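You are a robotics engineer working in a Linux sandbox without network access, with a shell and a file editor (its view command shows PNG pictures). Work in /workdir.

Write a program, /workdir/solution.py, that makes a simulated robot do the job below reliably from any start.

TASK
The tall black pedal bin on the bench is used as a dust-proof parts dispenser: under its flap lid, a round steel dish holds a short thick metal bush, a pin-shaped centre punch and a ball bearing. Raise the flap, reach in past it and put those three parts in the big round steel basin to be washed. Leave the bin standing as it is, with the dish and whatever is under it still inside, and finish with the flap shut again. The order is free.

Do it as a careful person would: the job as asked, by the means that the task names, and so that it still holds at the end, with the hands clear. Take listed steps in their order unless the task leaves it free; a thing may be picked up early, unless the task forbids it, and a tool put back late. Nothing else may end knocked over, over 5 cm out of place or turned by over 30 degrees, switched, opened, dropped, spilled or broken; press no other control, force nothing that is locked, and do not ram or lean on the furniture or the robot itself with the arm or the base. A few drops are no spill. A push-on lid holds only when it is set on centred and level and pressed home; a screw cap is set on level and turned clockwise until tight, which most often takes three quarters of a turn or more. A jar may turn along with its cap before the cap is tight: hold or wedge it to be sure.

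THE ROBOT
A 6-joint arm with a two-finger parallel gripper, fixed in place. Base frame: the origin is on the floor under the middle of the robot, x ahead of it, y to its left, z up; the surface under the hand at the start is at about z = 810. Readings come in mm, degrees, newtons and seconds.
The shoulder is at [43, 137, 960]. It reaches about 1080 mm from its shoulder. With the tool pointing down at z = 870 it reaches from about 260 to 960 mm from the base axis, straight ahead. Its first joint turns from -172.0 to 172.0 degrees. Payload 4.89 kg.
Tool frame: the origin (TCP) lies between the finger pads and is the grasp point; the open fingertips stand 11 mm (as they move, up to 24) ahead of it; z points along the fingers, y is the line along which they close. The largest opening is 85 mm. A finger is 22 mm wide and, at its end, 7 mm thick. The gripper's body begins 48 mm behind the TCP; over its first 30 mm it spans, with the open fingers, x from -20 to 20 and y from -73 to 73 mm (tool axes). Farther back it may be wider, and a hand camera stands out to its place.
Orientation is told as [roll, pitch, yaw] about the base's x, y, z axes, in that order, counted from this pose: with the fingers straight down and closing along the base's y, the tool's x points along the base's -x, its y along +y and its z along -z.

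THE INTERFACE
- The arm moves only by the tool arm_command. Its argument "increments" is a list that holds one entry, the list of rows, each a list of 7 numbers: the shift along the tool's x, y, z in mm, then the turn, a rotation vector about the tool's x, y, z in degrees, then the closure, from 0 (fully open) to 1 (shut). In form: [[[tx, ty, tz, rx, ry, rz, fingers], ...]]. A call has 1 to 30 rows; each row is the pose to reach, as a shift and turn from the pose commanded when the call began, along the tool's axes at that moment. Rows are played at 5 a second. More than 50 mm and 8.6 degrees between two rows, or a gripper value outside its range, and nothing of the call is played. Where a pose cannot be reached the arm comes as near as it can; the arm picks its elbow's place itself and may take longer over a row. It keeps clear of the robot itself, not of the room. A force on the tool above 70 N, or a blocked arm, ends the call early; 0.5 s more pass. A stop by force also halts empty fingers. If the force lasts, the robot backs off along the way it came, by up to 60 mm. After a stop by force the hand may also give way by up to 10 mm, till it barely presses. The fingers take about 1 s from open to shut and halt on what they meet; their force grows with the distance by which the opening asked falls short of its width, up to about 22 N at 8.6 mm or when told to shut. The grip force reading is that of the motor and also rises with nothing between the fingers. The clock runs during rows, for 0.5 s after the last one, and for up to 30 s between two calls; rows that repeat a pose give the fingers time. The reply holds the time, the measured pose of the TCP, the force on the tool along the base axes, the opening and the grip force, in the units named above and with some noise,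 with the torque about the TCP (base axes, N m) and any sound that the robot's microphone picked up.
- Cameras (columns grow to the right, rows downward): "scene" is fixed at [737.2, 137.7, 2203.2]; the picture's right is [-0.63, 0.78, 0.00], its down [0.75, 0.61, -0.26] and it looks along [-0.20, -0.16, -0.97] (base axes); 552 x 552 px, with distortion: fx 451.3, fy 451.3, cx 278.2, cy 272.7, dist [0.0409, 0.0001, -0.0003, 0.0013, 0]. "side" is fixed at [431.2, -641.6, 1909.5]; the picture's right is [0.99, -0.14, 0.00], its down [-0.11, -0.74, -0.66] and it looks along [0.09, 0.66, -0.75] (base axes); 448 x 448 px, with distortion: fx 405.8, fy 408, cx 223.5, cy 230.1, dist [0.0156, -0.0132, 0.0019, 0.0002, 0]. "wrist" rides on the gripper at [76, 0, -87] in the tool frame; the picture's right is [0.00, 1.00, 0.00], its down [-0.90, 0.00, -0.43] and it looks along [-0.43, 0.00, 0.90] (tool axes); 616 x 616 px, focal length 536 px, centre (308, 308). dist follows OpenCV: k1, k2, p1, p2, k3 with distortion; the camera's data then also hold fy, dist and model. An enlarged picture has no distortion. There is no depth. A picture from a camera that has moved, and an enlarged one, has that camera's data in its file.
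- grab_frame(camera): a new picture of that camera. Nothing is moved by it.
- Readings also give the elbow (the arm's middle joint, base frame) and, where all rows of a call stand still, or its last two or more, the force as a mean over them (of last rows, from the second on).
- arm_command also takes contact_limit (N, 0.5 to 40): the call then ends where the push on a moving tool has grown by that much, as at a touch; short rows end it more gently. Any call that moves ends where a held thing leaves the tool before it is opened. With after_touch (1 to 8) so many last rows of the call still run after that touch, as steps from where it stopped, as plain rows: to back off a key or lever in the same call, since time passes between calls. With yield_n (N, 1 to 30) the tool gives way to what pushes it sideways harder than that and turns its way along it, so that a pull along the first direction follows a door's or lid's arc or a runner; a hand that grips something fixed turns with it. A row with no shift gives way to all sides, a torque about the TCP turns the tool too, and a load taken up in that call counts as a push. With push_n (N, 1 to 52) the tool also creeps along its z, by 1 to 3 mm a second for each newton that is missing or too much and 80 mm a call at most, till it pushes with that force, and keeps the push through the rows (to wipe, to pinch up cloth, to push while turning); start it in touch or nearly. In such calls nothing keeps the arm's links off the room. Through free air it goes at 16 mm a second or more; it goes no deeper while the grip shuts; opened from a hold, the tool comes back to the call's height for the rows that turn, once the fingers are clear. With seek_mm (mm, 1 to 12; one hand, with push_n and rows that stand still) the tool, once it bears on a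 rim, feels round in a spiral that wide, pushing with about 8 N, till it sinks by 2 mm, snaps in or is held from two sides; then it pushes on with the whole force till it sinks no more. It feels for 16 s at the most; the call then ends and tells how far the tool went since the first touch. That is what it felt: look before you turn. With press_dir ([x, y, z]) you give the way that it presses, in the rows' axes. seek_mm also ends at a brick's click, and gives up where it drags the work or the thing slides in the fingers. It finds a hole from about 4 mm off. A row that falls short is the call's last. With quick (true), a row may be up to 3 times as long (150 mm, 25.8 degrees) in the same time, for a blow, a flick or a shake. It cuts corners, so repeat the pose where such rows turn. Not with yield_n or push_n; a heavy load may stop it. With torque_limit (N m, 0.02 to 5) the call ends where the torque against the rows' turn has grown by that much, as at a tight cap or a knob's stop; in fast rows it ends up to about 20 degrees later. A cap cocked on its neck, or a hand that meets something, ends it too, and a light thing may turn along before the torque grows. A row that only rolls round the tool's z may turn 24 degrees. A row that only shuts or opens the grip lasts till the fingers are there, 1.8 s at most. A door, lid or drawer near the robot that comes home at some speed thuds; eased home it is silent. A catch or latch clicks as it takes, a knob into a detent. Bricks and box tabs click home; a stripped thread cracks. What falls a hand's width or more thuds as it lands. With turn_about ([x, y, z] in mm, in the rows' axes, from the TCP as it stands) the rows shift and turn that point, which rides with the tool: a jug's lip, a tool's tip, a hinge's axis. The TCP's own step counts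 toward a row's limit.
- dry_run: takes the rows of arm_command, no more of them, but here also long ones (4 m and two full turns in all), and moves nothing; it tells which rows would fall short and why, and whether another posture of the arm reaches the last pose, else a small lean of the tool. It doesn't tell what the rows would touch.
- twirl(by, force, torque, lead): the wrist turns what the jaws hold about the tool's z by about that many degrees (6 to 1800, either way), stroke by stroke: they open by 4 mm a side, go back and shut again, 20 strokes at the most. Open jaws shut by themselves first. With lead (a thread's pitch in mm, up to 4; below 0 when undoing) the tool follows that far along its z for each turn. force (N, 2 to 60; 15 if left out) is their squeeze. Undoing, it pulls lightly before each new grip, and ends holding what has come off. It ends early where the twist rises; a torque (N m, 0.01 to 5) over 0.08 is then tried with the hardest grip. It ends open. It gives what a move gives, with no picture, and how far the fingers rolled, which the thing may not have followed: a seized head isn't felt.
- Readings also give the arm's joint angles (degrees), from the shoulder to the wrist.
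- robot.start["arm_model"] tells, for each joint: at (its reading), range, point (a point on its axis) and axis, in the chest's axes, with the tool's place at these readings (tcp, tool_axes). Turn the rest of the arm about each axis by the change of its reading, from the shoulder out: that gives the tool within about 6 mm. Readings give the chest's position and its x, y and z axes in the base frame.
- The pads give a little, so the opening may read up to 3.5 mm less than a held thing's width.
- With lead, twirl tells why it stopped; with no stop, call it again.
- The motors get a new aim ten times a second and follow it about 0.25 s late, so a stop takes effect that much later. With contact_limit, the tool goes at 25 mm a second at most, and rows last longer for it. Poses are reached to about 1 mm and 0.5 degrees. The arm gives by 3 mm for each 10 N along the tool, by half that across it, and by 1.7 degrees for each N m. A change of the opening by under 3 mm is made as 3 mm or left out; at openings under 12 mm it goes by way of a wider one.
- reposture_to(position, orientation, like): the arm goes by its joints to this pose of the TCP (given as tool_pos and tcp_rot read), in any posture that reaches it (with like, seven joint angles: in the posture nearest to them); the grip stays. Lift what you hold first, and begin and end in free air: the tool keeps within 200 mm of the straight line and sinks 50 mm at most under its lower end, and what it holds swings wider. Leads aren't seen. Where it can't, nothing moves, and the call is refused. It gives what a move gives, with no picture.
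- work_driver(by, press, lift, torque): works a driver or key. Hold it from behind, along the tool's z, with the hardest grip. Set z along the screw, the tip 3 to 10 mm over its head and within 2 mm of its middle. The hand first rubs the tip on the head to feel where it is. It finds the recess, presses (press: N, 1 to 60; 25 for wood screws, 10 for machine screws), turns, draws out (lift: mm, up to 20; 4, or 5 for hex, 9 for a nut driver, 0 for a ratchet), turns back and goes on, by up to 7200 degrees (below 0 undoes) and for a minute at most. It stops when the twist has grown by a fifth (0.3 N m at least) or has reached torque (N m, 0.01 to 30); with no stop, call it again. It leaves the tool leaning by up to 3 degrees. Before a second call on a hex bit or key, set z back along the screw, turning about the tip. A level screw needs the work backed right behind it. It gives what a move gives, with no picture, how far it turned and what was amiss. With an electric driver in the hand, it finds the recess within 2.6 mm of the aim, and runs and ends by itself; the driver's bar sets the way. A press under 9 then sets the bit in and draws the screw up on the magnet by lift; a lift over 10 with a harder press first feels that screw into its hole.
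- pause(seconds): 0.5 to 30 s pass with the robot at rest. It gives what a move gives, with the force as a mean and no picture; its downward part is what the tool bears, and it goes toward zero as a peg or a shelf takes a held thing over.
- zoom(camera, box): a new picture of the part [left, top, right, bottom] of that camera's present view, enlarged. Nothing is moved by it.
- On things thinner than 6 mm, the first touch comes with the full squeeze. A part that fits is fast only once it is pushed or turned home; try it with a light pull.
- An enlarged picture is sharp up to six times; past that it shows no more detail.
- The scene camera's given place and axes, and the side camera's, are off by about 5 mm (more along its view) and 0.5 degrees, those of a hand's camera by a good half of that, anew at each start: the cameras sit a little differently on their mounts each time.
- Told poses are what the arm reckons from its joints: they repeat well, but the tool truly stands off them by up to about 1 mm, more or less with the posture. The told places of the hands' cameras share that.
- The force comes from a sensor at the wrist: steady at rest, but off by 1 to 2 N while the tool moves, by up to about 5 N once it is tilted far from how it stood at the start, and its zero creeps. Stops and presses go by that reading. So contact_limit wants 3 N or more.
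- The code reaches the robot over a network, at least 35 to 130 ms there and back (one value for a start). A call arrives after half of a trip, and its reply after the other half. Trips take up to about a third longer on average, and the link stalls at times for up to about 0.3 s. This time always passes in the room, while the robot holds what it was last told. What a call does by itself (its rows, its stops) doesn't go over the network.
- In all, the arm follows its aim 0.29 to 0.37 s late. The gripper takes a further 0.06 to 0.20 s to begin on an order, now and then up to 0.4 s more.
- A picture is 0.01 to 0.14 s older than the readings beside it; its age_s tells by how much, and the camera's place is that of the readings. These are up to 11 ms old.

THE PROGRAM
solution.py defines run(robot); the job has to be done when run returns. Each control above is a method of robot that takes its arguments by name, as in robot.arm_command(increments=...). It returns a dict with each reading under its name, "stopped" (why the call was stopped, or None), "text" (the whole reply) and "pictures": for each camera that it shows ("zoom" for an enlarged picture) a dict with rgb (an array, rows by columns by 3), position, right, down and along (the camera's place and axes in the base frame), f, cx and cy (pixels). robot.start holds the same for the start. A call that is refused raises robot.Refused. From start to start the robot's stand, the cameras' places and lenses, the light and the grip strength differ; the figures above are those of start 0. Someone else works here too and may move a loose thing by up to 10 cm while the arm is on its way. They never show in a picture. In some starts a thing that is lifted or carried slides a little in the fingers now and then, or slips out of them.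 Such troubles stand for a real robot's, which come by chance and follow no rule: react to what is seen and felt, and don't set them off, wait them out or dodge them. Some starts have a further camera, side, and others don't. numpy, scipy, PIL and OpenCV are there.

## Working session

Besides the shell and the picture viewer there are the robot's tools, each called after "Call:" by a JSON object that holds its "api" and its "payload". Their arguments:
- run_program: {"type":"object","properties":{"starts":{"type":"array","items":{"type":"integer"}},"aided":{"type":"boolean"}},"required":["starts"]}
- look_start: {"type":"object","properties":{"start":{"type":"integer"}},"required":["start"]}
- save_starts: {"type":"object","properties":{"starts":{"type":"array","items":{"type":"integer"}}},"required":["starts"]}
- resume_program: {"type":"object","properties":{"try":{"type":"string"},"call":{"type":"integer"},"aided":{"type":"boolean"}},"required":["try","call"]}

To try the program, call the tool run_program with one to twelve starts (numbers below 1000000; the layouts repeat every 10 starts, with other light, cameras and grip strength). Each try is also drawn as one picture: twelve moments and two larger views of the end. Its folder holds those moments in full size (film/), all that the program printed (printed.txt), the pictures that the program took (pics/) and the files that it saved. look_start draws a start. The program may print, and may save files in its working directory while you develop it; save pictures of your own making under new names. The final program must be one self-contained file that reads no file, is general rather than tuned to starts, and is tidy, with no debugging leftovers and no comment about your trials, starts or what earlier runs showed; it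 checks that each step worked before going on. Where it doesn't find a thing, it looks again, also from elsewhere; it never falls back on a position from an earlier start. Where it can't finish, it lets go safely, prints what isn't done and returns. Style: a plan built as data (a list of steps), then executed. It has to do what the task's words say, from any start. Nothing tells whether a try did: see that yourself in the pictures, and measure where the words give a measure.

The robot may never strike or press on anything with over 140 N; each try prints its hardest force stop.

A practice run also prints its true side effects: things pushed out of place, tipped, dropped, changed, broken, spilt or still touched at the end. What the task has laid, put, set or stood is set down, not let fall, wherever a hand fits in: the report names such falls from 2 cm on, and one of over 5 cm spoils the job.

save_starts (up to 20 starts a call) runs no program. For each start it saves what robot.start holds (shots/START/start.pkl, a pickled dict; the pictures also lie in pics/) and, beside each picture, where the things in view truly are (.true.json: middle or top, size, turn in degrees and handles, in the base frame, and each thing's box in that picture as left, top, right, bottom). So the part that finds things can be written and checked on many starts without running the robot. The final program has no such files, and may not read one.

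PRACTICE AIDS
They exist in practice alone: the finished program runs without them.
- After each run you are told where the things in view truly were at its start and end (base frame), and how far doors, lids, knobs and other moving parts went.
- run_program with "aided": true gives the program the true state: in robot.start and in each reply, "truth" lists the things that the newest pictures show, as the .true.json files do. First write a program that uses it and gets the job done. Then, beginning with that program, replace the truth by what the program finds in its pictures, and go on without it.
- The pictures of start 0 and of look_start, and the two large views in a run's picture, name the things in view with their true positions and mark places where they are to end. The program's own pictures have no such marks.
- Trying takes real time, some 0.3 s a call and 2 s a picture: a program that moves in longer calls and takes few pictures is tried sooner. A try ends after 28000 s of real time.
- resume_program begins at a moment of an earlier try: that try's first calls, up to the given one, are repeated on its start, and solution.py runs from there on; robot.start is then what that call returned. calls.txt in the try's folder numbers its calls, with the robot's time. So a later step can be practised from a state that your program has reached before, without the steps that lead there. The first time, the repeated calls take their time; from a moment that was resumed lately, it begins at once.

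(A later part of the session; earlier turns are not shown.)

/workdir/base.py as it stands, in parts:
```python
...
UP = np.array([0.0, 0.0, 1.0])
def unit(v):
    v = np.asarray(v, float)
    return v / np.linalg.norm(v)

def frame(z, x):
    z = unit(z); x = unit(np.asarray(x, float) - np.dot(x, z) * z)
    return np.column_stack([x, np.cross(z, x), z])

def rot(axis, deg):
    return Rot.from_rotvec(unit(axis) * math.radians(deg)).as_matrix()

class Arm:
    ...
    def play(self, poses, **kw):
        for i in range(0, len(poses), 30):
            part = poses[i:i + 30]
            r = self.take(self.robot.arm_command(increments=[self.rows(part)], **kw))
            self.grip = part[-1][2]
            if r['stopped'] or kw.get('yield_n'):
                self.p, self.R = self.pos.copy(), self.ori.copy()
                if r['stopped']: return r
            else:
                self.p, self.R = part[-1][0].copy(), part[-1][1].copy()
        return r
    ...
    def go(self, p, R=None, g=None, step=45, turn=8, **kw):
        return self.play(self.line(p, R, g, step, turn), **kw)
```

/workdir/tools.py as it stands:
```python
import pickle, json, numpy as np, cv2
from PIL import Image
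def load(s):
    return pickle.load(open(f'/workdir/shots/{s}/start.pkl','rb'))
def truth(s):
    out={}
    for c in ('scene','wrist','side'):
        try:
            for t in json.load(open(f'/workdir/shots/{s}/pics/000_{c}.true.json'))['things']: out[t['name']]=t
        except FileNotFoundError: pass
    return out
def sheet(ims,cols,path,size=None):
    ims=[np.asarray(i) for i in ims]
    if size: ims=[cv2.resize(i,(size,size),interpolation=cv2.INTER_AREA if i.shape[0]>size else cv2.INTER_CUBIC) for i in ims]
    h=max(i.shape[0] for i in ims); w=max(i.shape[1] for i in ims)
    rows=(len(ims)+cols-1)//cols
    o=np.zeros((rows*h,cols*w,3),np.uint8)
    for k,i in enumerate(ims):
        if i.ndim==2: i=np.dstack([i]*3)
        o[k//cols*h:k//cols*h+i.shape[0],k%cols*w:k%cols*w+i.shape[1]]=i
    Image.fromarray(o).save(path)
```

```bash
cd /workdir; ls runs/002_start0 runs/002_start0/pics; cat runs/002_start0/calls.txt; head -c 2500 runs/002_start0/printed.txt
```

```text
runs/002_start0:
calls.txt
film
film.png
pics
printed.txt
solution.py

runs/002_start0/pics:
000_scene.json
000_scene.png
000_side.json
000_side.png
000_wrist.json
000_wrist.png
001_zoom.json
001_zoom.png
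004_wrist.json
004_wrist.png
007_wrist.json
007_wrist.png
009_wrist.json
009_wrist.png
010_side.json
010_side.png
011_scene.json
011_scene.png
014_wrist.json
014_wrist.png
1 0.1 s zoom
2 1.6 s arm_command
3 4.7 s arm_command
4 4.7 s grab_frame
5 6.7 s arm_command
6 6.7 s grab_frame
7 10.5 s arm_command
8 10.5 s grab_frame
9 10.6 s grab_frame
10 10.7 s grab_frame
11 11.6 s arm_command
12 14.1 s arm_command
13 14.1 s grab_frame
[{'name': 'pedal bin lid', 'centre': [480.0, -309.0, 1173.0], 'handles': [[480.0, -173.0, 1161.0]], 'moves': 'turns', 'axis': [1.0, 0.0, 0.0], 'pivot': [480.0, -435.0, 1159.0], 'now': -0.0, 'shut_open': [0.0, 94.0]}, {'name': 'steel basin', 'centre': [833.0, 262.0, 904.0], 'size': [431.0, 431.0, 107.0], 'yaw': -90.0, 'tilt': 10, 'foot_top_z': [814.0, 994.0]}]
dict_keys(['stopped', 'text', '3.95 times; it has an f, cx and cy of its own', 'truth', 'pictures']) dict_keys(['zoom'])
up time_s: 1.6 | tool_pos: [508.3, 189.6, 1378.7] | tcp_rot: [0.0, -0.1, 0.0] | ft_force: [-0.4, 0.5, -1.1] | ft_torque: [-0.07, -0.03, -0.02] | width: 85.1 | grip_force: 0.0 | joint angles: [7.0, 7.8, 0.0, 44.6, 52.4, 90.0, 7.0] | elbow: [115.8, 14.1, 1381.0] | joints allow a turn about the tool's z of: [160.0, -180.0] | chest position: [-0.1, -0.2, 960.1] | chest axes: [[1.0, 0.0, 0.0], [0.0, 1.0, 0.0], [0.0, 0.0, 1.0]]
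   err [-0.2  0.  -0.7]
dict_keys([])
front time_s: 4.7 | tool_pos: [480.0, -123.8, 1361.4] | tcp_rot: [0.2, 0.0, -90.0] | ft_force: [0.8, 0.5, -0.3] | ft_torque: [-0.09, 0.13, 0.0] | width: 85.1 | grip_force: 0.1 | joint angles: [-34.3, -1.3, 0.0, 57.5, 56.4, 89.9, 55.8] | elbow: [56.0, 11.0, 1385.1] | joints allow a turn about the tool's z of: [120.0, -230.0] | chest position: [-0.1, -0.3, 960.1] | chest axes: [[1.0, -0.0001, 0.0], [0.0001, 1.0, 0.0001], [0.0, -0.0001, 1.0]]
   err [ 0.  -0.8  0.4]
front2 time_s: 6.7 | tool_pos: [479.9, -52.7, 1221.3] | tcp_rot: [0.3, -45.0, -90.4] | ft_force: [-0.9, 1.4, 0.9] | ft_torque: [-0.03, -0.1, 0.1] | width: 85.1 | grip_force: 0.0 | joint angles: [-2.2, -10.4, 0.0, 98.8, 90.6, 134.9, 87.2] | elbow: [-16.2, 9.9, 1378.0] | joints allow a turn about the tool's z of: [80.0, -260.0] | chest position: [-0.2, -0.2, 960.1] | chest axes: [[1.0, 0.0001, 0.0], [-0.0001, 1.0, 0.0], [0.0, 0.0, 1.0]]
   err [-0.1  0.3  0.3]
front3 time_s: 10.5 | tool_pos: [480.2, -66.6, 1176.5] | tcp_rot: [66.7, 29.2, -175.2] | ft_force: [-1.2, 2.2, 1.7] | ft_torque: [0.13, 0.02, 0.07] | width: 85.1 | grip_force: 0.0 | joint angles: [2.7, -9.9, 0.0, 126.2, 149.7, 155.6, 175.5] | elbow: [-14.0, 3.9, 1378.9] | out of reach, approached as far as the arm can: row 15 (row 15: joint 6 at its end (1 is at the shoulder); short by 2.0 mm and 3.0 degrees) | joints allow a turn about the tool's z of: [0.0, -70.0] | chest position: [-0.1, -0.2, 960.1] | chest axes: [[1.0, 0.0, 0.0], [0.0, 1.0, 0.0], [0.0, 0.0, 1.0]]
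   err [ 0.2  6.4 25.5]
basin time_s: 14.1 | to
```

View /workdir/runs/002_start0/film.png

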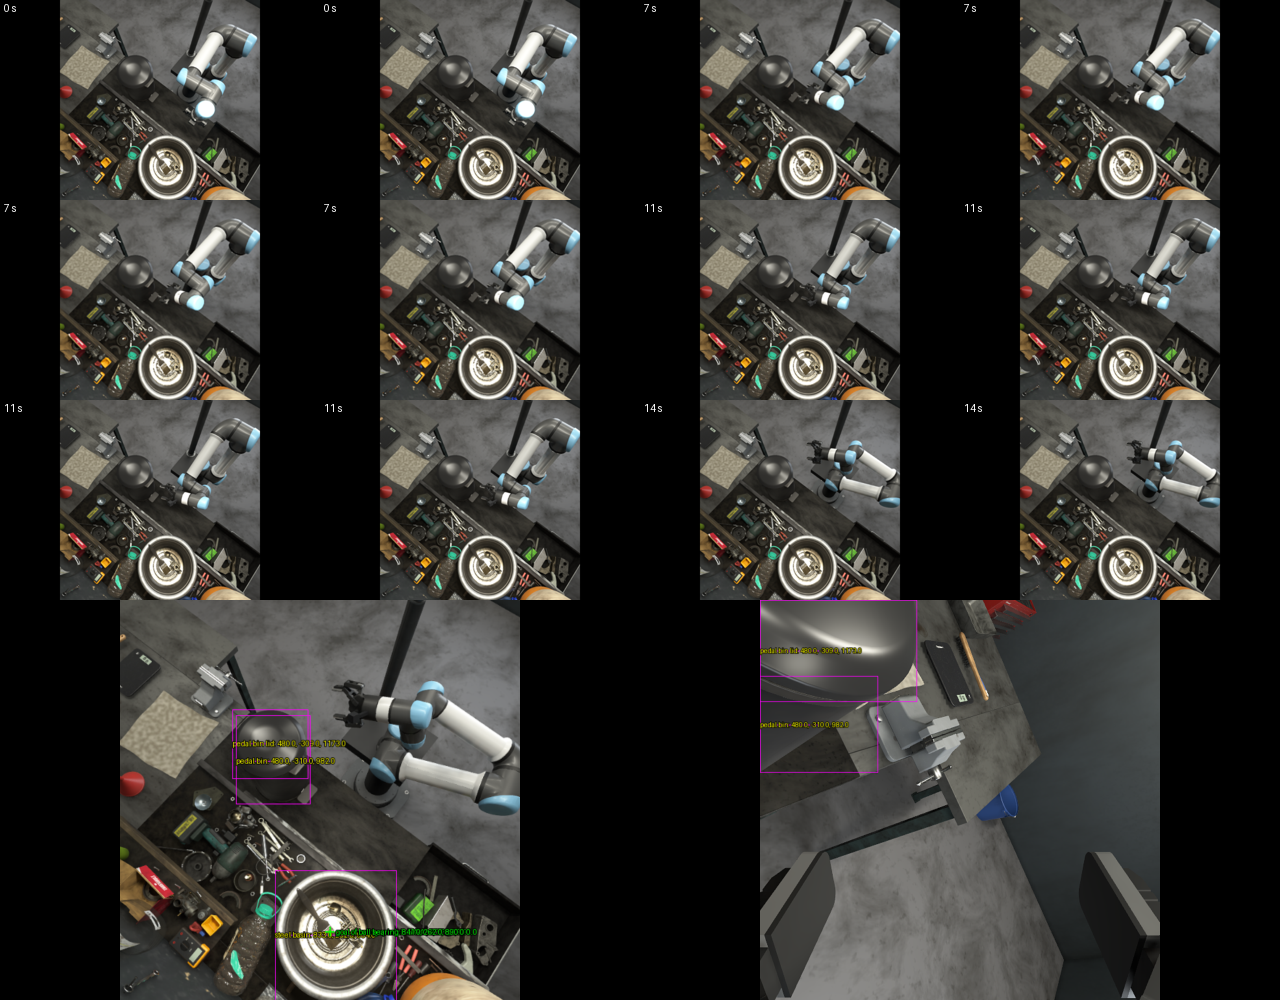

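```bash
cd /workdir; python3 -c "
from tools import *
p='runs/002_start0/pics/'
sheet([Image.open(p+n).convert('RGB') for n in ['001_zoom.png','004_wrist.png','007_wrist.png','009_wrist.png']],2,'v.png')
"; cat runs/002_start0/pics/001_zoom.json
```

```text
{"position": [737.2, 137.7, 2203.2], "right": [-0.6284, 0.7779, 0.0], "down": [0.7511, 0.6067, -0.2604], "along": [-0.2026, -0.1636, -0.9655], "f": 1782.5, "cx": 505.2, "cy": 522.5, "age_s": 0.104}
```

View /workdir/v.png

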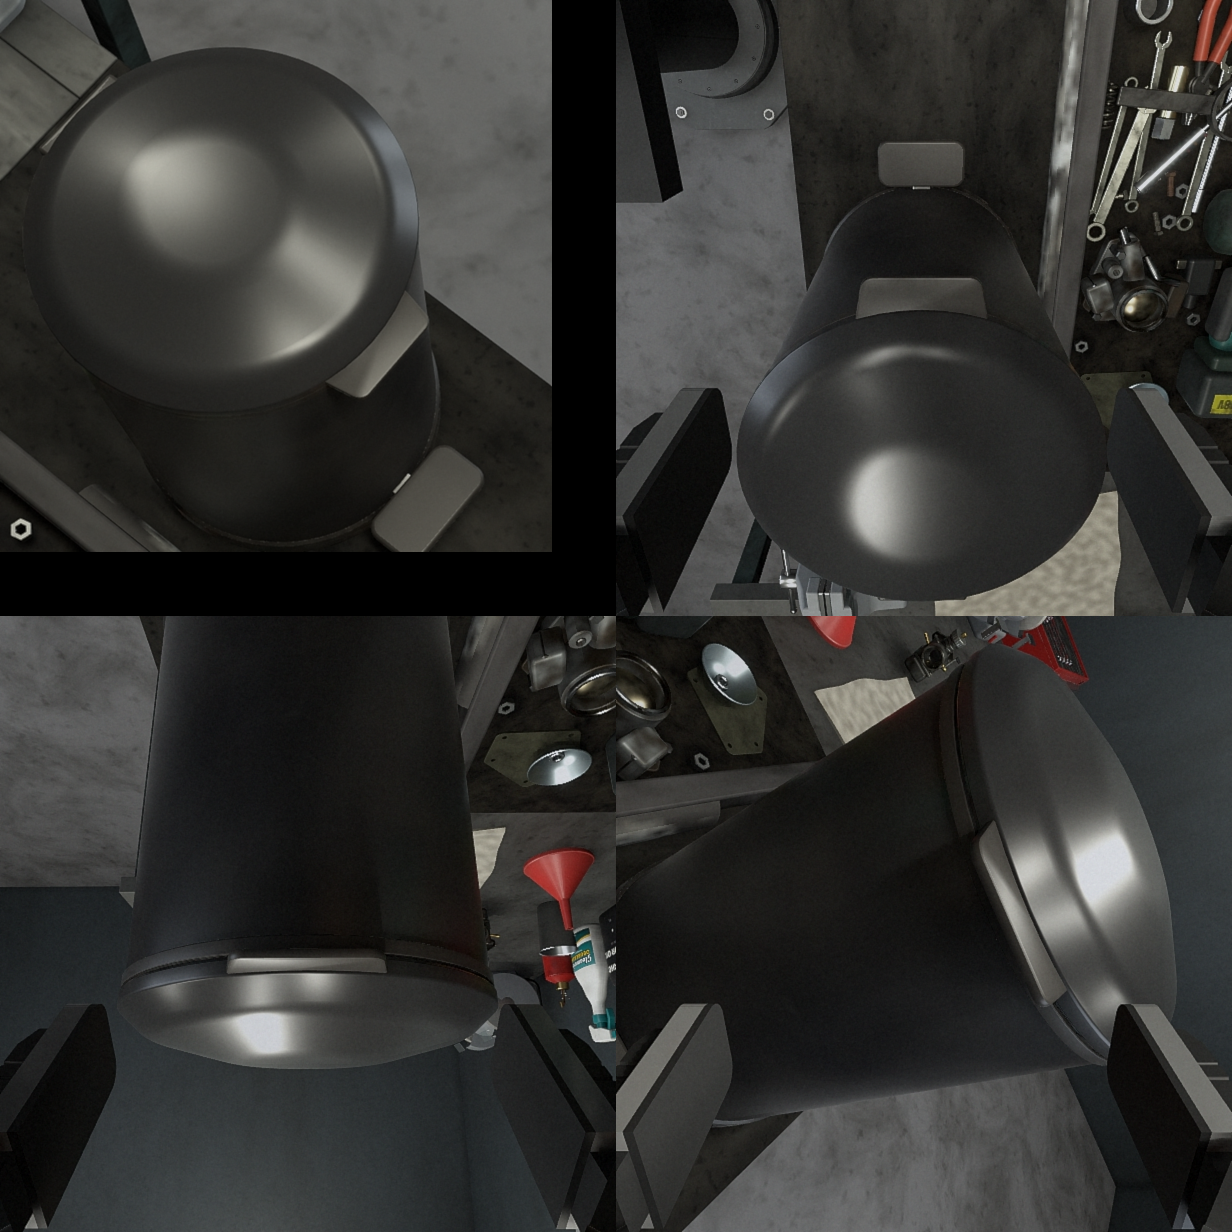

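```bash
cd /workdir; cat >> tools.py <<'EOF'
def pic(path):
    c=json.load(open(path.replace('.png','.json')))
    for k in ('position','right','down','along'): c[k]=np.array(c[k],float)
    c['rgb']=np.asarray(Image.open(path).convert('RGB'))
    return c
def ray(c,u,v):
    return c['right']*(u-c['cx'])/c['f']+c['down']*(v-c['cy'])/c['f']+c['along']
def onz(c,u,v,z):
    d=ray(c,u,v); return c['position']+d*(z-c['position'][2])/d[2]
def proj(c,P):
    q=np.asarray(P,float)-c['position']; z=q@c['along']
    return np.stack([c['cx']+c['f']*(q@c['right'])/z,c['cy']+c['f']*(q@c['down'])/z],-1)
def tri(*obs):
    A=np.zeros((3,3));b=np.zeros(3)
    for c,u,v in obs:
        d=ray(c,u,v);d/=np.linalg.norm(d);M=np.eye(3)-np.outer(d,d);A+=M;b+=M@c['position']
    return np.linalg.solve(A,b)
def gam(im,g=0.55):
    return (255*(im/255.)**g).astype(np.uint8)
EOF
python3 -c "
from tools import *
p='runs/002_start0/pics/'
a=pic(p+'004_wrist.png');b=pic(p+'007_wrist.png');c=pic(p+'009_wrist.png')
for u,v in [(240,318),(246,279),(364,279),(371,318),(305,278),(305,310),(121,455),(490,455),(305,600)]: print(u,v,onz(a,u,v,1163).round(1))
for u,v in [(263,142),(348,142),(263,186),(348,186)]: print(u,v,onz(a,u,v,856).round(1))
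for u,v in [(228,341),(386,341),(228,357),(386,357)]:
    d=ray(b,u,v); print((b['position']+d*(-162-b['position'][1])/d[1]).round(1))
sheet([cv2.resize(gam(b['rgb'][280:480,100:520]),None,fx=3,fy=3,interpolation=cv2.INTER_CUBIC),cv2.resize(gam(a['rgb'][230:430,100:520]),None,fx=3,fy=3,interpolation=cv2.INTER_CUBIC)],1,'v.png')
"
cat > kin.py <<'EOF'
from base import *
class Kin:
    def __init__(self, start):
        m = start['arm_model']
        self.idx = [i for i, a in enumerate(m['axis']) if np.linalg.norm(a) > 0.5]
        C = np.array(start['chest axes'], float).T; o = np.array(start['chest position'], float)
        self.at = np.array(m['at'])[self.idx]
        self.lo, self.hi = np.array(m['range'])[self.idx].T
        self.pt = np.array(m['point'])[self.idx] @ C.T + o
        self.ax = np.array([unit(C @ np.array(m['axis'][i])) for i in self.idx])
        self.tcp = C @ np.array(m['tcp']) + o
        self.R = Rot.from_matrix(C @ np.array(m['tool_axes']).T).as_matrix()
    def fk(self, q):
        R = np.eye(3); t = np.zeros(3); pts = []; axs = []
        for p, a, d in zip(self.pt, self.ax, np.radians(q - self.at)):
            pts.append(R @ p + t); axs.append(R @ a)
            Q = cv2.Rodrigues(a * d)[0]
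            t = t + R @ (p - Q @ p); R = R @ Q
        return R @ self.tcp + t, R @ self.R, np.array(pts), np.array(axs)
    def ik(self, p, R, q, iters=30):
        q = np.array(q, float)
        for _ in range(iters):
            p0, Ra, pts, axs = self.fk(q)
            e = np.r_[p - p0, 200 * cv2.Rodrigues(R @ Ra.T)[0].ravel()]
            if np.linalg.norm(e) < 0.3: return q
            J = np.hstack([np.cross(axs, p0 - pts), 200 * axs]).T
            d = np.degrees(np.linalg.solve(J.T @ J + 20 * np.eye(6), J.T @ e))
            q += d * min(1, 20 / np.abs(d).max())
        return None
EOF
cat > t1.py <<'EOF'
from kin import *; from tools import *
np.set_printoptions(suppress=True,linewidth=200)
for s in range(3):
    st=load(s);k=Kin(st);lid=truth(s)['pedal bin lid']
    c=np.array(lid['centre']);tab=np.array(lid['handles'][0]);piv=np.array(lid['pivot'])
    u=unit((tab-c)*[1,1,0]);ax=np.cross(u,UP)
    print('start',s,k.lo,k.hi)
    for skew in (0,-30,30,60,-60):
      for sg in (1,-1):
        Rs=rot(UP,skew)@frame(-u,sg*ax)
        q=k.at.copy();out=[]
        for a in np.arange(94,-1,-94/4):
            Q=rot(ax,a);q=k.ik(piv+Q@(tab-piv),Q@Rs,q,80)
            if q is None: break
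            out.append(q.round(0))
        print(skew,sg,*out)
EOF
python3 t1.py
```

```text
240 318 [ 440.5 -191.1 1163. ]
246 279 [ 445.4 -166.  1163. ]
364 279 [ 513.2 -166.2 1163. ]
371 318 [ 518.5 -191.4 1163. ]
305 278 [ 479.3 -165.5 1163. ]
305 310 [ 479.2 -185.9 1163. ]
121 455 [ 354.  -294.7 1163. ]
490 455 [ 604.7 -296.  1163. ]
305 600 [ 478.3 -443.1 1163. ]
263 142 [ 434.4 -135.1  856. ]
348 142 [ 525.1 -135.3  856. ]
263 186 [ 432.6 -182.1  856. ]
348 186 [ 526.5 -182.3  856. ]
[ 445.3 -162.  1164.6]
[ 513.9 -162.  1164.9]
[ 445.7 -162.  1171.7]
[ 513.5 -162.  1172.1]
start 0 [-170.  -95.    2.  -66. -170. -175.] [170. 112. 164. 273. 170. 175.]
0 1
0 -1
-30 1
-30 -1
30 1 [ -71.   20.   29.   55.   60. -249.] [ -62.   -7.   71.   95.   72. -242.] [ -46.  -22.  101.  130.   93. -239.] [ -27.  -21.  126.  172.  119. -246.] [ -19.    6.  139.  235.  131. -270.]
30 -1 [-71.  20.  29.  56.  60. -69.] [-62.  -7.  71.  95.  72. -62.] [-46. -22. 101. 130.  93. -59.] [-27. -21. 126. 172. 119. -66.] [-19.   6. 139. 235. 131. -90.]
60 1 [ -81.    3.   66.   81.   31. -252.] [ -77.  -15.   92.  114.   36. -249.] [ -69.  -29.  116.  147.   47. -249.] [ -58.  -31.  137.  183.   60. -256.] [ -52.   -7.  152.  235.   68. -270.]
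60 -1 [-81.   3.  66.  81.  31. -72.] [-77. -15.  92. 114.  36. -69.] [-69. -29. 116. 147.  47. -69.] [-58. -31. 137. 183.  61. -76.] [-52.  -7. 152. 235.  68. -90.]
-60 1
-60 -1
start 1 [-170.  -95.    2.  -66. -170. -175.] [170. 112. 164. 273. 170. 175.]
0 1
0 -1
-30 1
-30 -1
30 1 [-35.  15.  34.  50.  60. 101.] [-30. -14.  75.  88.  66. 105.] [-17. -33. 106. 123.  80. 110.] [  4. -37. 133. 165. 105. 108.] [ 14.  -7. 152. 235. 119.  90.]
30 -1 [-35.  15.  34.  50.  60. -79.] [-30. -14.  75.  88.  66. -75.] [-17. -33. 106. 123.  80. -70.] [  4. -37. 133. 165. 105. -72.] [ 14.  -7. 152. 235. 119. -90.]
60 1 [-46.   2.  63.  59.  30.  88.] [-46. -21.  91.  87.  30.  87.] [-47. -41. 117. 116.  28.  86.] [-49. -56. 142. 148.  26.  86.] [-53. -42. 165. 213.  22.  90.]
60 -1 [-46.   2.  63.  59.  30. -92.] [-46. -21.  91.  87.  30. -93.] [-47. -41. 117. 116.  28. -94.] [-49. -56. 142. 148.  26. -94.] [-53. -42. 165. 213.  22. -90.]
-60 1
-60 -1
start 2 [-170.  -95.    2.  -66. -170. -175.] [170. 112. 164. 273. 170. 175.]
0 1
0 -1
-30 1
-30 -1
30 1 [ -78.   27.   17.   47.   60. -256.] [ -72.   -7.   70.   91.   67. -251.] [ -60.  -25.  103.  128.   82. -248.] [ -44.  -29.  130.  171.  103. -253.] [ -36.   -1.  147.  236.  114. -270.]
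30 -1 [-78.  27.  17.  47.  60. -76.] [-72.  -7.  70.  91.  67. -71.] [-60. -25. 103. 128.  82. -68.] [-44. -29. 130. 171. 103. -73.] [-36.  -1. 147. 236. 114. -90.]
60 1 [ -87.    8.   58.   67.   30. -264.] [ -86.  -13.   88.  101.   32. -263.] [ -84.  -30.  115.  135.   35. -262.] [ -80.  -37.  139.  174.   40. -264.] [ -77.  -14.  157.  233.   43. -270.]
60 -1 [-87.   8.  58.  67.  30. -84.] [-86. -13.  88. 101.  32. -83.] [-84. -30. 115. 135.  35. -82.] [-80. -37. 139. 174.  40. -84.] [-77. -14. 157. 233.  43. -90.]
-60 1
-60 -1
```

View /workdir/v.png

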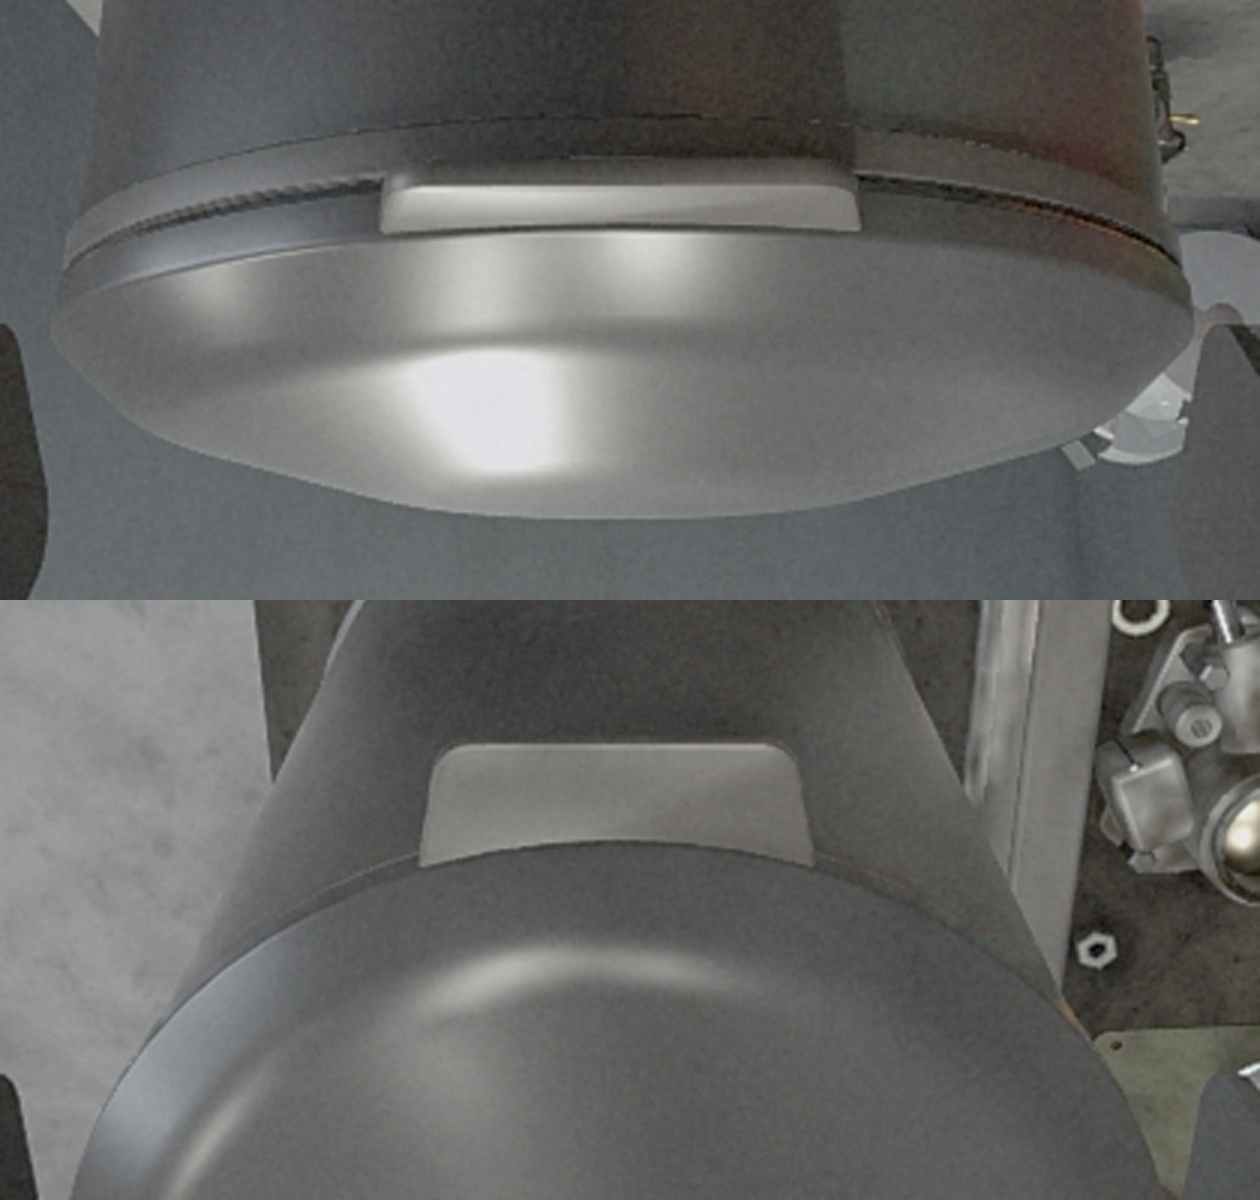

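```bash
cd /workdir; python3 - <<'EOF'
s=open('base.py').read()
s=s.replace("""            if r['stopped'] or kw.get('yield_n'):
                self.p, self.R = self.pos.copy(), self.ori.copy()
                if r['stopped']: return r""","""            short = 'out of reach' in r['text']
            if r['stopped'] or short:
                self.p, self.R = self.pos.copy(), self.ori.copy()
                return r""")
open('base.py','w').write(s)
EOF
cat > ex1.py <<'EOF'

def show(tag, a):
    r=a.last
    print(tag, r['time_s'], r['tool_pos'], 'F', r['ft_force'], 'T', r['ft_torque'], 'w', r['width'], 'q', r['joint angles'], r['stopped'], {k:v for k,v in r.items() if k not in ('text','truth','pictures','time_s','tool_pos','tcp_rot','ft_force','ft_torque','width','grip_force','joint angles','elbow','chest position','chest axes','stopped') and 'allow' not in k}, 'err', np.round(a.pos - a.p, 1))

def tr(r):
    return {t['name']: t for t in r['truth']}

def run(robot):
    a = Arm(robot)
    T = tr(robot.start)
    lid = T['pedal bin lid']
    c = np.array(lid['centre']); tab = np.array(lid['handles'][0]); piv = np.array(lid['pivot'])
    u = unit((tab - c) * [1, 1, 0]); ax = np.cross(u, UP)
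    b = np.array(T['steel basin']['centre'])
    a.go(a.p + [0, 0, 50])
    d = unit(b * [1, 1, 0])
    a.go(b - d * 60 + UP * 230, frame(-UP + d * -0.1, -d)); show('basin', a)
    r = robot.grab_frame(camera='wrist')
    a.go(b - d * 0 + UP * 130, frame(-UP + d * -0.1, -d)); show('basin', a)
    r = robot.grab_frame(camera='wrist')
    print(r['truth'])
    a.go(a.p + UP * 200)
    Rs = rot(UP, 45) @ frame(-u, -ax)
    tip = c * [1, 1, 0] + UP * 1161 + u * 135 - ax * 20
    p = tip - Rs[:, 2] * 23.5
    a.go(p - Rs[:, 2] * 60 + UP * 60, Rs, 0.7); show('pre', a)
    a.go(p - Rs[:, 2] * 60); show('pre', a)
    robot.grab_frame(camera='wrist')
    a.go(p, contact_limit=6); show('in', a)
    robot.grab_frame(camera='wrist')
    a.go(p, g=1); show('grip', a)
    a.go(p, g=1-15/85); show('cage', a)
    robot.grab_frame(camera='wrist')
    for a0 in range(0, 94, 12):
        angs = np.linspace(a0, min(a0 + 12, 93), 5)[1:]
        a.play([(piv + rot(ax, t) @ (p - piv), rot(ax, t) @ Rs, a.grip) for t in angs]); show(f'arc{angs[-1]}', a)
        print(tr(a.last).get('pedal bin lid', {}).get('now'))
    robot.grab_frame(camera='wrist')
    a.go(a.p, g=0.6); show('open', a)
    a.go(a.p - a.R[:, 2] * 35); show('out', a)
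    r = robot.grab_frame(camera='scene'); print(r['truth'])
    r = robot.grab_frame(camera='side')
    a.go(a.p + u * 100)
    a.go(c * [1, 1, 0] + u * 40 + UP * 1300, frame(-UP, u)); show('over', a)
    r = robot.grab_frame(camera='wrist'); print(r['truth'])
    a.go(c * [1, 1, 0] + u * 0 + UP * 1220, frame(-UP, u)); show('over', a)
    r = robot.grab_frame(camera='wrist'); print(r['truth'])
EOF
cat base.py ex1.py > solution.py
```

```text
(no output)
```

Call:
{"api": "run_program", "payload": {"starts": [0], "aided": true}}

```text
start 0: the program ran to its end; ended at 38 s after 32 calls; force stops 0; side effects: none; picture: runs/003_start0/film.png
truly, at the start (base frame, mm): pedal bin lid middle [480.0, -309.0, 1173.0], turned to -0.0 degrees (shut 0.0, open 94.0); steel basin middle [833.0, 262.0, 904.0], turned -90.0 degrees
truly, at the end (base frame, mm): pedal bin lid middle [480.0, -452.0, 1285.0], turned to 91.3 degrees (shut 0.0, open 94.0); swing arm bush middle [480.0, -340.0, 1068.0], turned -90.0 degrees; steel basin middle [833.0, 262.0, 904.0], turned -90.0 degrees; centre punch middle [510.0, -326.0, 1055.0], turned -90.0 degrees; ball bearing middle [455.0, -290.0, 1055.0], turned -90.0 degrees; steel parts dish middle [480.0, -310.0, 1055.0], turned -90.0 degrees; water jug middle [480.0, -334.0, 939.0], turned -90.0 degrees; pedal bin middle [480.0, -310.0, 982.0], turned -180.0 degrees; pedal middle [480.0, -160.0, 849.0], turned to -0.0 degrees (shut 0.0, open 6.0)
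truly, parts that move: pedal bin lid turns from 0 (shut) to 94 (open) degrees: -0 at the start, -0 to 91.3 on the way, 91.3 at the end; choke lever turns from 0 (shut) to 60 (open) degrees: -0 at the start, -0 to -0 on the way, -0 at the end; pliers arm turns from 0 (shut) to 30 (open) degrees: 0 at the start, 0 to 0 on the way, 0 at the end; pedal turns from 0 (shut) to 6 (open) degrees: -0 at the start, -0 to -0 on the way, -0 at the end
 'size': [431.0, 431.0, 107.0], 'yaw': -90.0, 'tilt': 10, 'foot_top_z': [814.0, 994.0]}, {'name': 'centre punch', 'centre': [510.0, -326.0, 1055.0], 'size': [61.0, 14.0, 14.0], 'yaw': -90.0, 'tilt': 0, 'foot_top_z': [1048.0, 1062.0]}, {'name': 'ball bearing', 'centre': [455.0, -290.0, 1055.0], 'size': [42.0, 44.0, 14.0], 'yaw': -90.0, 'tilt': 0, 'foot_top_z': [1048.0, 1062.0]}, {'name': 'steel parts dish', 'centre': [480.0, -310.0, 1055.0], 'size': [150.0, 146.0, 42.0], 'yaw': -90.0, 'tilt': 0, 'foot_top_z': [1034.0, 1076.0]}, {'name': 'water jug', 'centre': [480.0, -334.0, 939.0], 'size': [175.0, 119.0, 210.0], 'yaw': -90.0, 'tilt': 0, 'foot_top_z': [834.0, 1044.0], 'handles': [[480.0, -415.0, 968.0]]}, {'name': 'pedal bin', 'centre': [480.0, -310.0, 982.0], 'size': [250.0, 250.0, 345.0], 'yaw': -180.0, 'tilt': 0, 'foot_top_z': [810.0, 1155.0]}]
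over 37.7 [479.6, -309.0, 1221.2] F [-0.2, 0.7, 0.4] T [-0.12, -0.03, 0.02] w 33.9 q [-51.2, 2.8, 0.0, 75.6, 78.1, 90.1, 38.8] None {} err [-0.4  0.   1.2]
[{'name': 'pedal bin lid', 'centre': [480.0, -452.0, 1285.0], 'handles': [[480.0, -443.0, 1421.0]], 'moves': 'turns', 'axis': [1.0, 0.0, 0.0], 'pivot': [480.0, -435.0, 1159.0], 'now': 91.3, 'shut_open': [0.0, 94.0]}, {'name': 'swing arm bush', 'centre': [480.0, -340.0, 1068.0], 'size': [46.0, 48.0, 40.0], 'yaw': -90.0, 'tilt': 0, 'foot_top_z': [1048.0, 1088.0]}, {'name': 'steel basin', 'centre': [833.0, 262.0, 904.0], 'size': [431.0, 431.0, 107.0], 'yaw': -90.0, 'tilt': 10, 'foot_top_z': [814.0, 994.0]}, {'name': 'centre punch', 'centre': [510.0, -326.0, 1055.0], 'size': [61.0, 14.0, 14.0], 'yaw': -90.0, 'tilt': 0, 'foot_top_z': [1048.0, 1062.0]}, {'name': 'ball bearing', 'centre': [455.0, -290.0, 1055.0], 'size': [42.0, 44.0, 14.0], 'yaw': -90.0, 'tilt': 0, 'foot_top_z': [1048.0, 1062.0]}, {'name': 'steel parts dish', 'centre': [480.0, -310.0, 1055.0], 'size': [150.0, 146.0, 42.0], 'yaw': -90.0, 'tilt': 0, 'foot_top_z': [1034.0, 1076.0]}, {'name': 'water jug', 'centre': [480.0, -334.0, 939.0], 'size': [175.0, 119.0, 210.0], 'yaw': -90.0, 'tilt': 0, 'foot_top_z': [834.0, 1044.0], 'handles': [[480.0, -415.0, 968.0]]}, {'name': 'pedal bin', 'centre': [480.0, -310.0, 982.0], 'size': [250.0, 250.0, 345.0], 'yaw': -180.0, 'tilt': 0, 'foot_top_z': [810.0, 1155.0]}, {'name': 'pedal', 'centre': [480.0, -160.0, 849.0], 'handles': [[480.0, -157.0, 854.0]], 'moves': 'turns', 'axis': [-1.0, 0.0, 0.0], 'pivot': [480.0, -405.0, 846.0], 'now': -0.0, 'shut_open': [0.0, 6.0]}]
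```

```bash
cd /workdir; grep -v "^\[{" runs/003_start0/printed.txt; grep "^\[{" runs/003_start0/printed.txt | head -1; ls runs/003_start0/pics/*.png; python3 -c "
from tools import *
import glob
fs=sorted(glob.glob('runs/003_start0/pics/*wrist.png'))[1:]
print(fs)
sheet([Image.open(n).convert('RGB') for n in fs],3,'v.png')
"
```

```text
basin 3.5 [776.0, 243.9, 1134.0] F [0.0, 0.5, -0.6] T [-0.07, -0.01, -0.01] w 85.1 q [8.9, 44.1, 0.0, 28.2, 66.7, 90.9, -8.5] None {} err [ 0.2 -0.1  0. ]
basin 4.8 [833.5, 261.7, 1034.1] F [0.7, 0.3, -0.1] T [-0.06, 0.11, 0.01] w 85.1 q [9.5, 54.5, 0.0, 24.0, 72.9, 90.8, -7.9] None {} err [ 0.5 -0.3  0.1]
pre 9.8 [400.6, -114.7, 1222.0] F [-0.8, 2.4, 2.1] T [0.25, 0.21, -0.19] w 25.2 q [-30.1, -30.9, 0.0, 151.8, 210.7, 105.0, -89.8] None {} err [-0.4  0.3  1. ]
pre 11.0 [399.6, -114.6, 1162.2] F [-1.4, 2.2, 2.8] T [0.3, 0.29, -0.09] w 25.2 q [-30.2, -18.2, 0.0, 158.6, 230.4, 104.9, -90.0] None {} err [-1.4  0.4  1.2]
in 14.2 [442.6, -157.5, 1161.6] F [-1.8, 2.1, 1.9] T [0.19, 0.2, -0.06] w 25.2 q [-35.3, -8.5, 0.0, 153.0, 234.6, 99.8, -90.0] None {} err [-0.8 -0.1  0.6]
grip 15.5 [442.6, -157.2, 1163.3] F [-0.8, 1.8, 6.9] T [0.13, 0.18, -0.09] w 4.8 q [-35.4, -8.5, 0.0, 152.9, 234.8, 99.7, -90.0] None {'mean force': [-1.17, 1.94, 5.27]} err [-0.8  0.2  2.3]
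cage 17.3 [442.6, -157.2, 1163.3] F [-1.4, 2.4, 1.8] T [0.2, 0.21, -0.13] w 14.8 q [-35.4, -8.6, 0.0, 152.9, 234.7, 99.7, -90.0] None {'mean force': [-1.41, 2.19, 1.99]} err [-0.8  0.2  2.3]
arc12.0 18.8 [442.7, -163.7, 1218.9] F [-0.7, 2.0, 0.5] T [0.15, 0.18, -0.16] w 15.1 q [-38.2, -27.9, 0.0, 145.2, 198.9, 96.2, -80.4] None {} err [-0.7  0.2  0.2]
10.5
arc24.0 20.3 [443.2, -181.5, 1273.9] F [-0.7, 2.0, 0.1] T [0.07, 0.1, -0.12] w 15.1 q [-45.4, -36.0, 0.0, 134.2, 171.3, 87.3, -73.6] None {} err [-0.2  0.7  0.2]
22.3
arc36.0 21.9 [443.1, -211.4, 1324.7] F [-1.0, 2.3, 0.2] T [-0.01, 0.02, -0.06] w 15.1 q [-55.7, -36.7, 0.0, 121.5, 149.2, 74.9, -69.9] None {} err [-0.3  0.2  0.9]
34.5
arc48.0 23.4 [442.6, -250.5, 1367.3] F [-0.9, 2.4, 0.9] T [-0.06, 0.09, -0.14] w 15.1 q [-64.9, -32.2, 0.0, 108.2, 130.2, 64.0, -69.6] None {} err [-0.8  0.2  0.7]
46.4
arc60.0 25.0 [443.1, -297.6, 1401.3] F [-1.0, 2.0, 0.9] T [-0.08, 0.02, -0.08] w 15.1 q [-71.6, -24.2, 0.0, 94.1, 112.2, 56.0, -70.9] None {} err [-0.3  0.3  0.9]
58.4
arc72.0 26.5 [442.5, -351.4, 1424.2] F [-0.5, 1.4, 1.3] T [-0.06, 0.08, -0.1] w 15.1 q [-76.0, -13.8, 0.0, 78.7, 94.4, 50.9, -72.9] None {} err [-0.9 -0.3  0.6]
70.5
arc84.0 28.0 [442.9, -408.1, 1435.6] F [-0.6, 1.0, 0.9] T [-0.08, 0.02, -0.08] w 14.8 q [-79.1, -1.8, 0.0, 62.2, 76.6, 47.2, -75.0] None {} err [-0.5 -0.1  0.3]
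82.4
arc93.0 29.5 [442.2, -451.3, 1436.7] F [0.0, 0.8, 1.1] T [-0.1, 0.1, -0.11] w 14.8 q [-80.7, 8.2, 0.0, 48.5, 63.2, 45.3, -76.6] None {} err [-1.2  0.2  0.6]
91.3
open 30.9 [442.2, -451.3, 1436.6] F [0.0, 0.9, 1.0] T [-0.11, 0.1, -0.12] w 33.9 q [-80.7, 8.2, 0.0, 48.5, 63.2, 45.2, -76.6] None {'mean force': [0.07, 1.0, 1.1]} err [-1.2  0.2  0.5]
out 31.8 [418.6, -452.6, 1461.2] F [-0.5, 0.3, 0.7] T [-0.02, 0.05, -0.04] w 33.9 q [-83.5, 10.0, 0.0, 41.0, 54.8, 45.0, -80.5] None {} err [-0.   0.2  0.4]
over 36.5 [479.2, -269.3, 1300.6] F [0.4, 0.1, -0.1] T [-0.03, 0.03, -0.02] w 33.9 q [-48.2, 3.0, 0.0, 63.2, 66.0, 90.2, 41.9] None {} err [-0.8 -0.3  0.6]
over 37.7 [479.6, -309.0, 1221.2] F [-0.2, 0.7, 0.4] T [-0.12, -0.03, 0.02] w 33.9 q [-51.2, 2.8, 0.0, 75.6, 78.1, 90.1, 38.8] None {} err [-0.4  0.   1.2]
[{'name': 'pedal bin lid', 'centre': [480.0, -309.0, 1173.0], 'handles': [[480.0, -173.0, 1161.0]], 'moves': 'turns', 'axis': [1.0, 0.0, 0.0], 'pivot': [480.0, -435.0, 1159.0], 'now': -0.0, 'shut_open': [0.0, 94.0]}, {'name': 'steel basin', 'centre': [833.0, 262.0, 904.0], 'size': [431.0, 431.0, 107.0], 'yaw': -90.0, 'tilt': 10, 'foot_top_z': [814.0, 994.0]}, {'name': 'choke lever', 'centre': [829.0, 338.0, 918.0], 'moves': 'turns', 'axis': [0.98, -0.14, 0.17], 'pivot': [824.0, 318.0, 917.0], 'now': -0.0, 'shut_open': [0.0, 60.0]}, {'name': 'parts brush', 'centre': [836.0, 182.0, 914.0], 'size': [272.0, 54.0, 14.0], 'yaw': -106.0, 'tilt': 24, 'foot_top_z': [852.0, 976.0]}, {'name': 'carburettor', 'centre': [797.0, 315.0, 892.0], 'size': [88.0, 77.0, 105.0], 'yaw': 0.0, 'tilt': 89, 'foot_top_z': [841.0, 943.0]}, {'name': 'intake spacer', 'centre': [837.0, 226.0, 858.0], 'size': [66.0, 36.0, 8.0], 'yaw': -28.0, 'tilt': 10, 'foot_top_z': [848.0, 869.0]}, {'name': 'carburettor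 top cap', 'centre': [812.0, 369.0, 883.0], 'size': [33.0, 33.0, 22.0], 'yaw': 0.0, 'tilt': 89, 'foot_top_z': [864.0, 902.0]}, {'name': 'float bowl', 'centre': [775.0, 217.0, 856.0], 'size': [52.0, 46.0, 24.0], 'yaw': -70.0, 'tilt': 10, 'foot_top_z': [838.0, 873.0]}, {'name': 'stubby rubber mallet', 'centre': [1013.0, 261.0, 839.0], 'size': [110.0, 189.0, 57.0], 'yaw': -90.0, 'tilt': 0, 'foot_top_z': [810.0, 867.0]}, {'name': 'green bottle cap', 'centre': [927.0, 19.0, 952.0], 'size': [51.0, 51.0, 17.0], 'yaw': -78.0, 'tilt': 79, 'foot_top_z': [926.0, 979.0]}, {'name': 'ten millimetre spanner', 'centre': [692.0, 443.0, 813.0], 'size': [110.0, 17.0, 7.0], 'yaw': -91.0, 'tilt': 0, 'foot_top_z': [810.0, 817.0]}, {'name': 'finned cylinder barrel', 'centre': [942.0, 18.0, 851.0], 'size': [104.0, 66.0, 82.0], 'yaw': -90.0, 'tilt': 0, 'foot_top_z': [810.0, 891.0]}, {'name': 'thirteen millimetre spanner', 'centre': [886.0, 510.0, 827.0], 'size': [137.0, 23.0, 8.0], 'yaw': -8.0, 'tilt': 11, 'foot_top_z': [810.0, 844.0]}, {'name': 'short extension bar', 'centre': [815.0, 3.0, 827.0], 'size': [99.0, 12.0, 11.0], 'yaw': -21.0, 'tilt': 111, 'foot_top_z': [807.0, 847.0]}, {'name': 'grey screwdriver', 'centre': [850.0, 529.0, 821.0], 'size': [150.0, 26.0, 23.0], 'yaw': 6.0, 'tilt': 0, 'foot_top_z': [810.0, 833.0]}, {'name': 'blue bottle', 'centre': [985.0, 525.0, 884.0], 'size': [156.0, 148.0, 228.0], 'yaw': -112.0, 'tilt': 90, 'foot_top_z': [810.0, 958.0]}]
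runs/003_start0/pics/000_scene.png
runs/003_start0/pics/000_side.png
runs/003_start0/pics/000_wrist.png
runs/003_start0/pics/003_wrist.png
runs/003_start0/pics/005_wrist.png
runs/003_start0/pics/010_wrist.png
runs/003_start0/pics/013_wrist.png
runs/003_start0/pics/016_wrist.png
runs/003_start0/pics/027_wrist.png
runs/003_start0/pics/031_scene.png
runs/003_start0/pics/032_side.png
runs/003_start0/pics/035_wrist.png
runs/003_start0/pics/038_wrist.png
['runs/003_start0/pics/003_wrist.png', 'runs/003_start0/pics/005_wrist.png', 'runs/003_start0/pics/010_wrist.png', 'runs/003_start0/pics/013_wrist.png', 'runs/003_start0/pics/016_wrist.png', 'runs/003_start0/pics/027_wrist.png', 'runs/003_start0/pics/035_wrist.png', 'runs/003_start0/pics/038_wrist.png']
```

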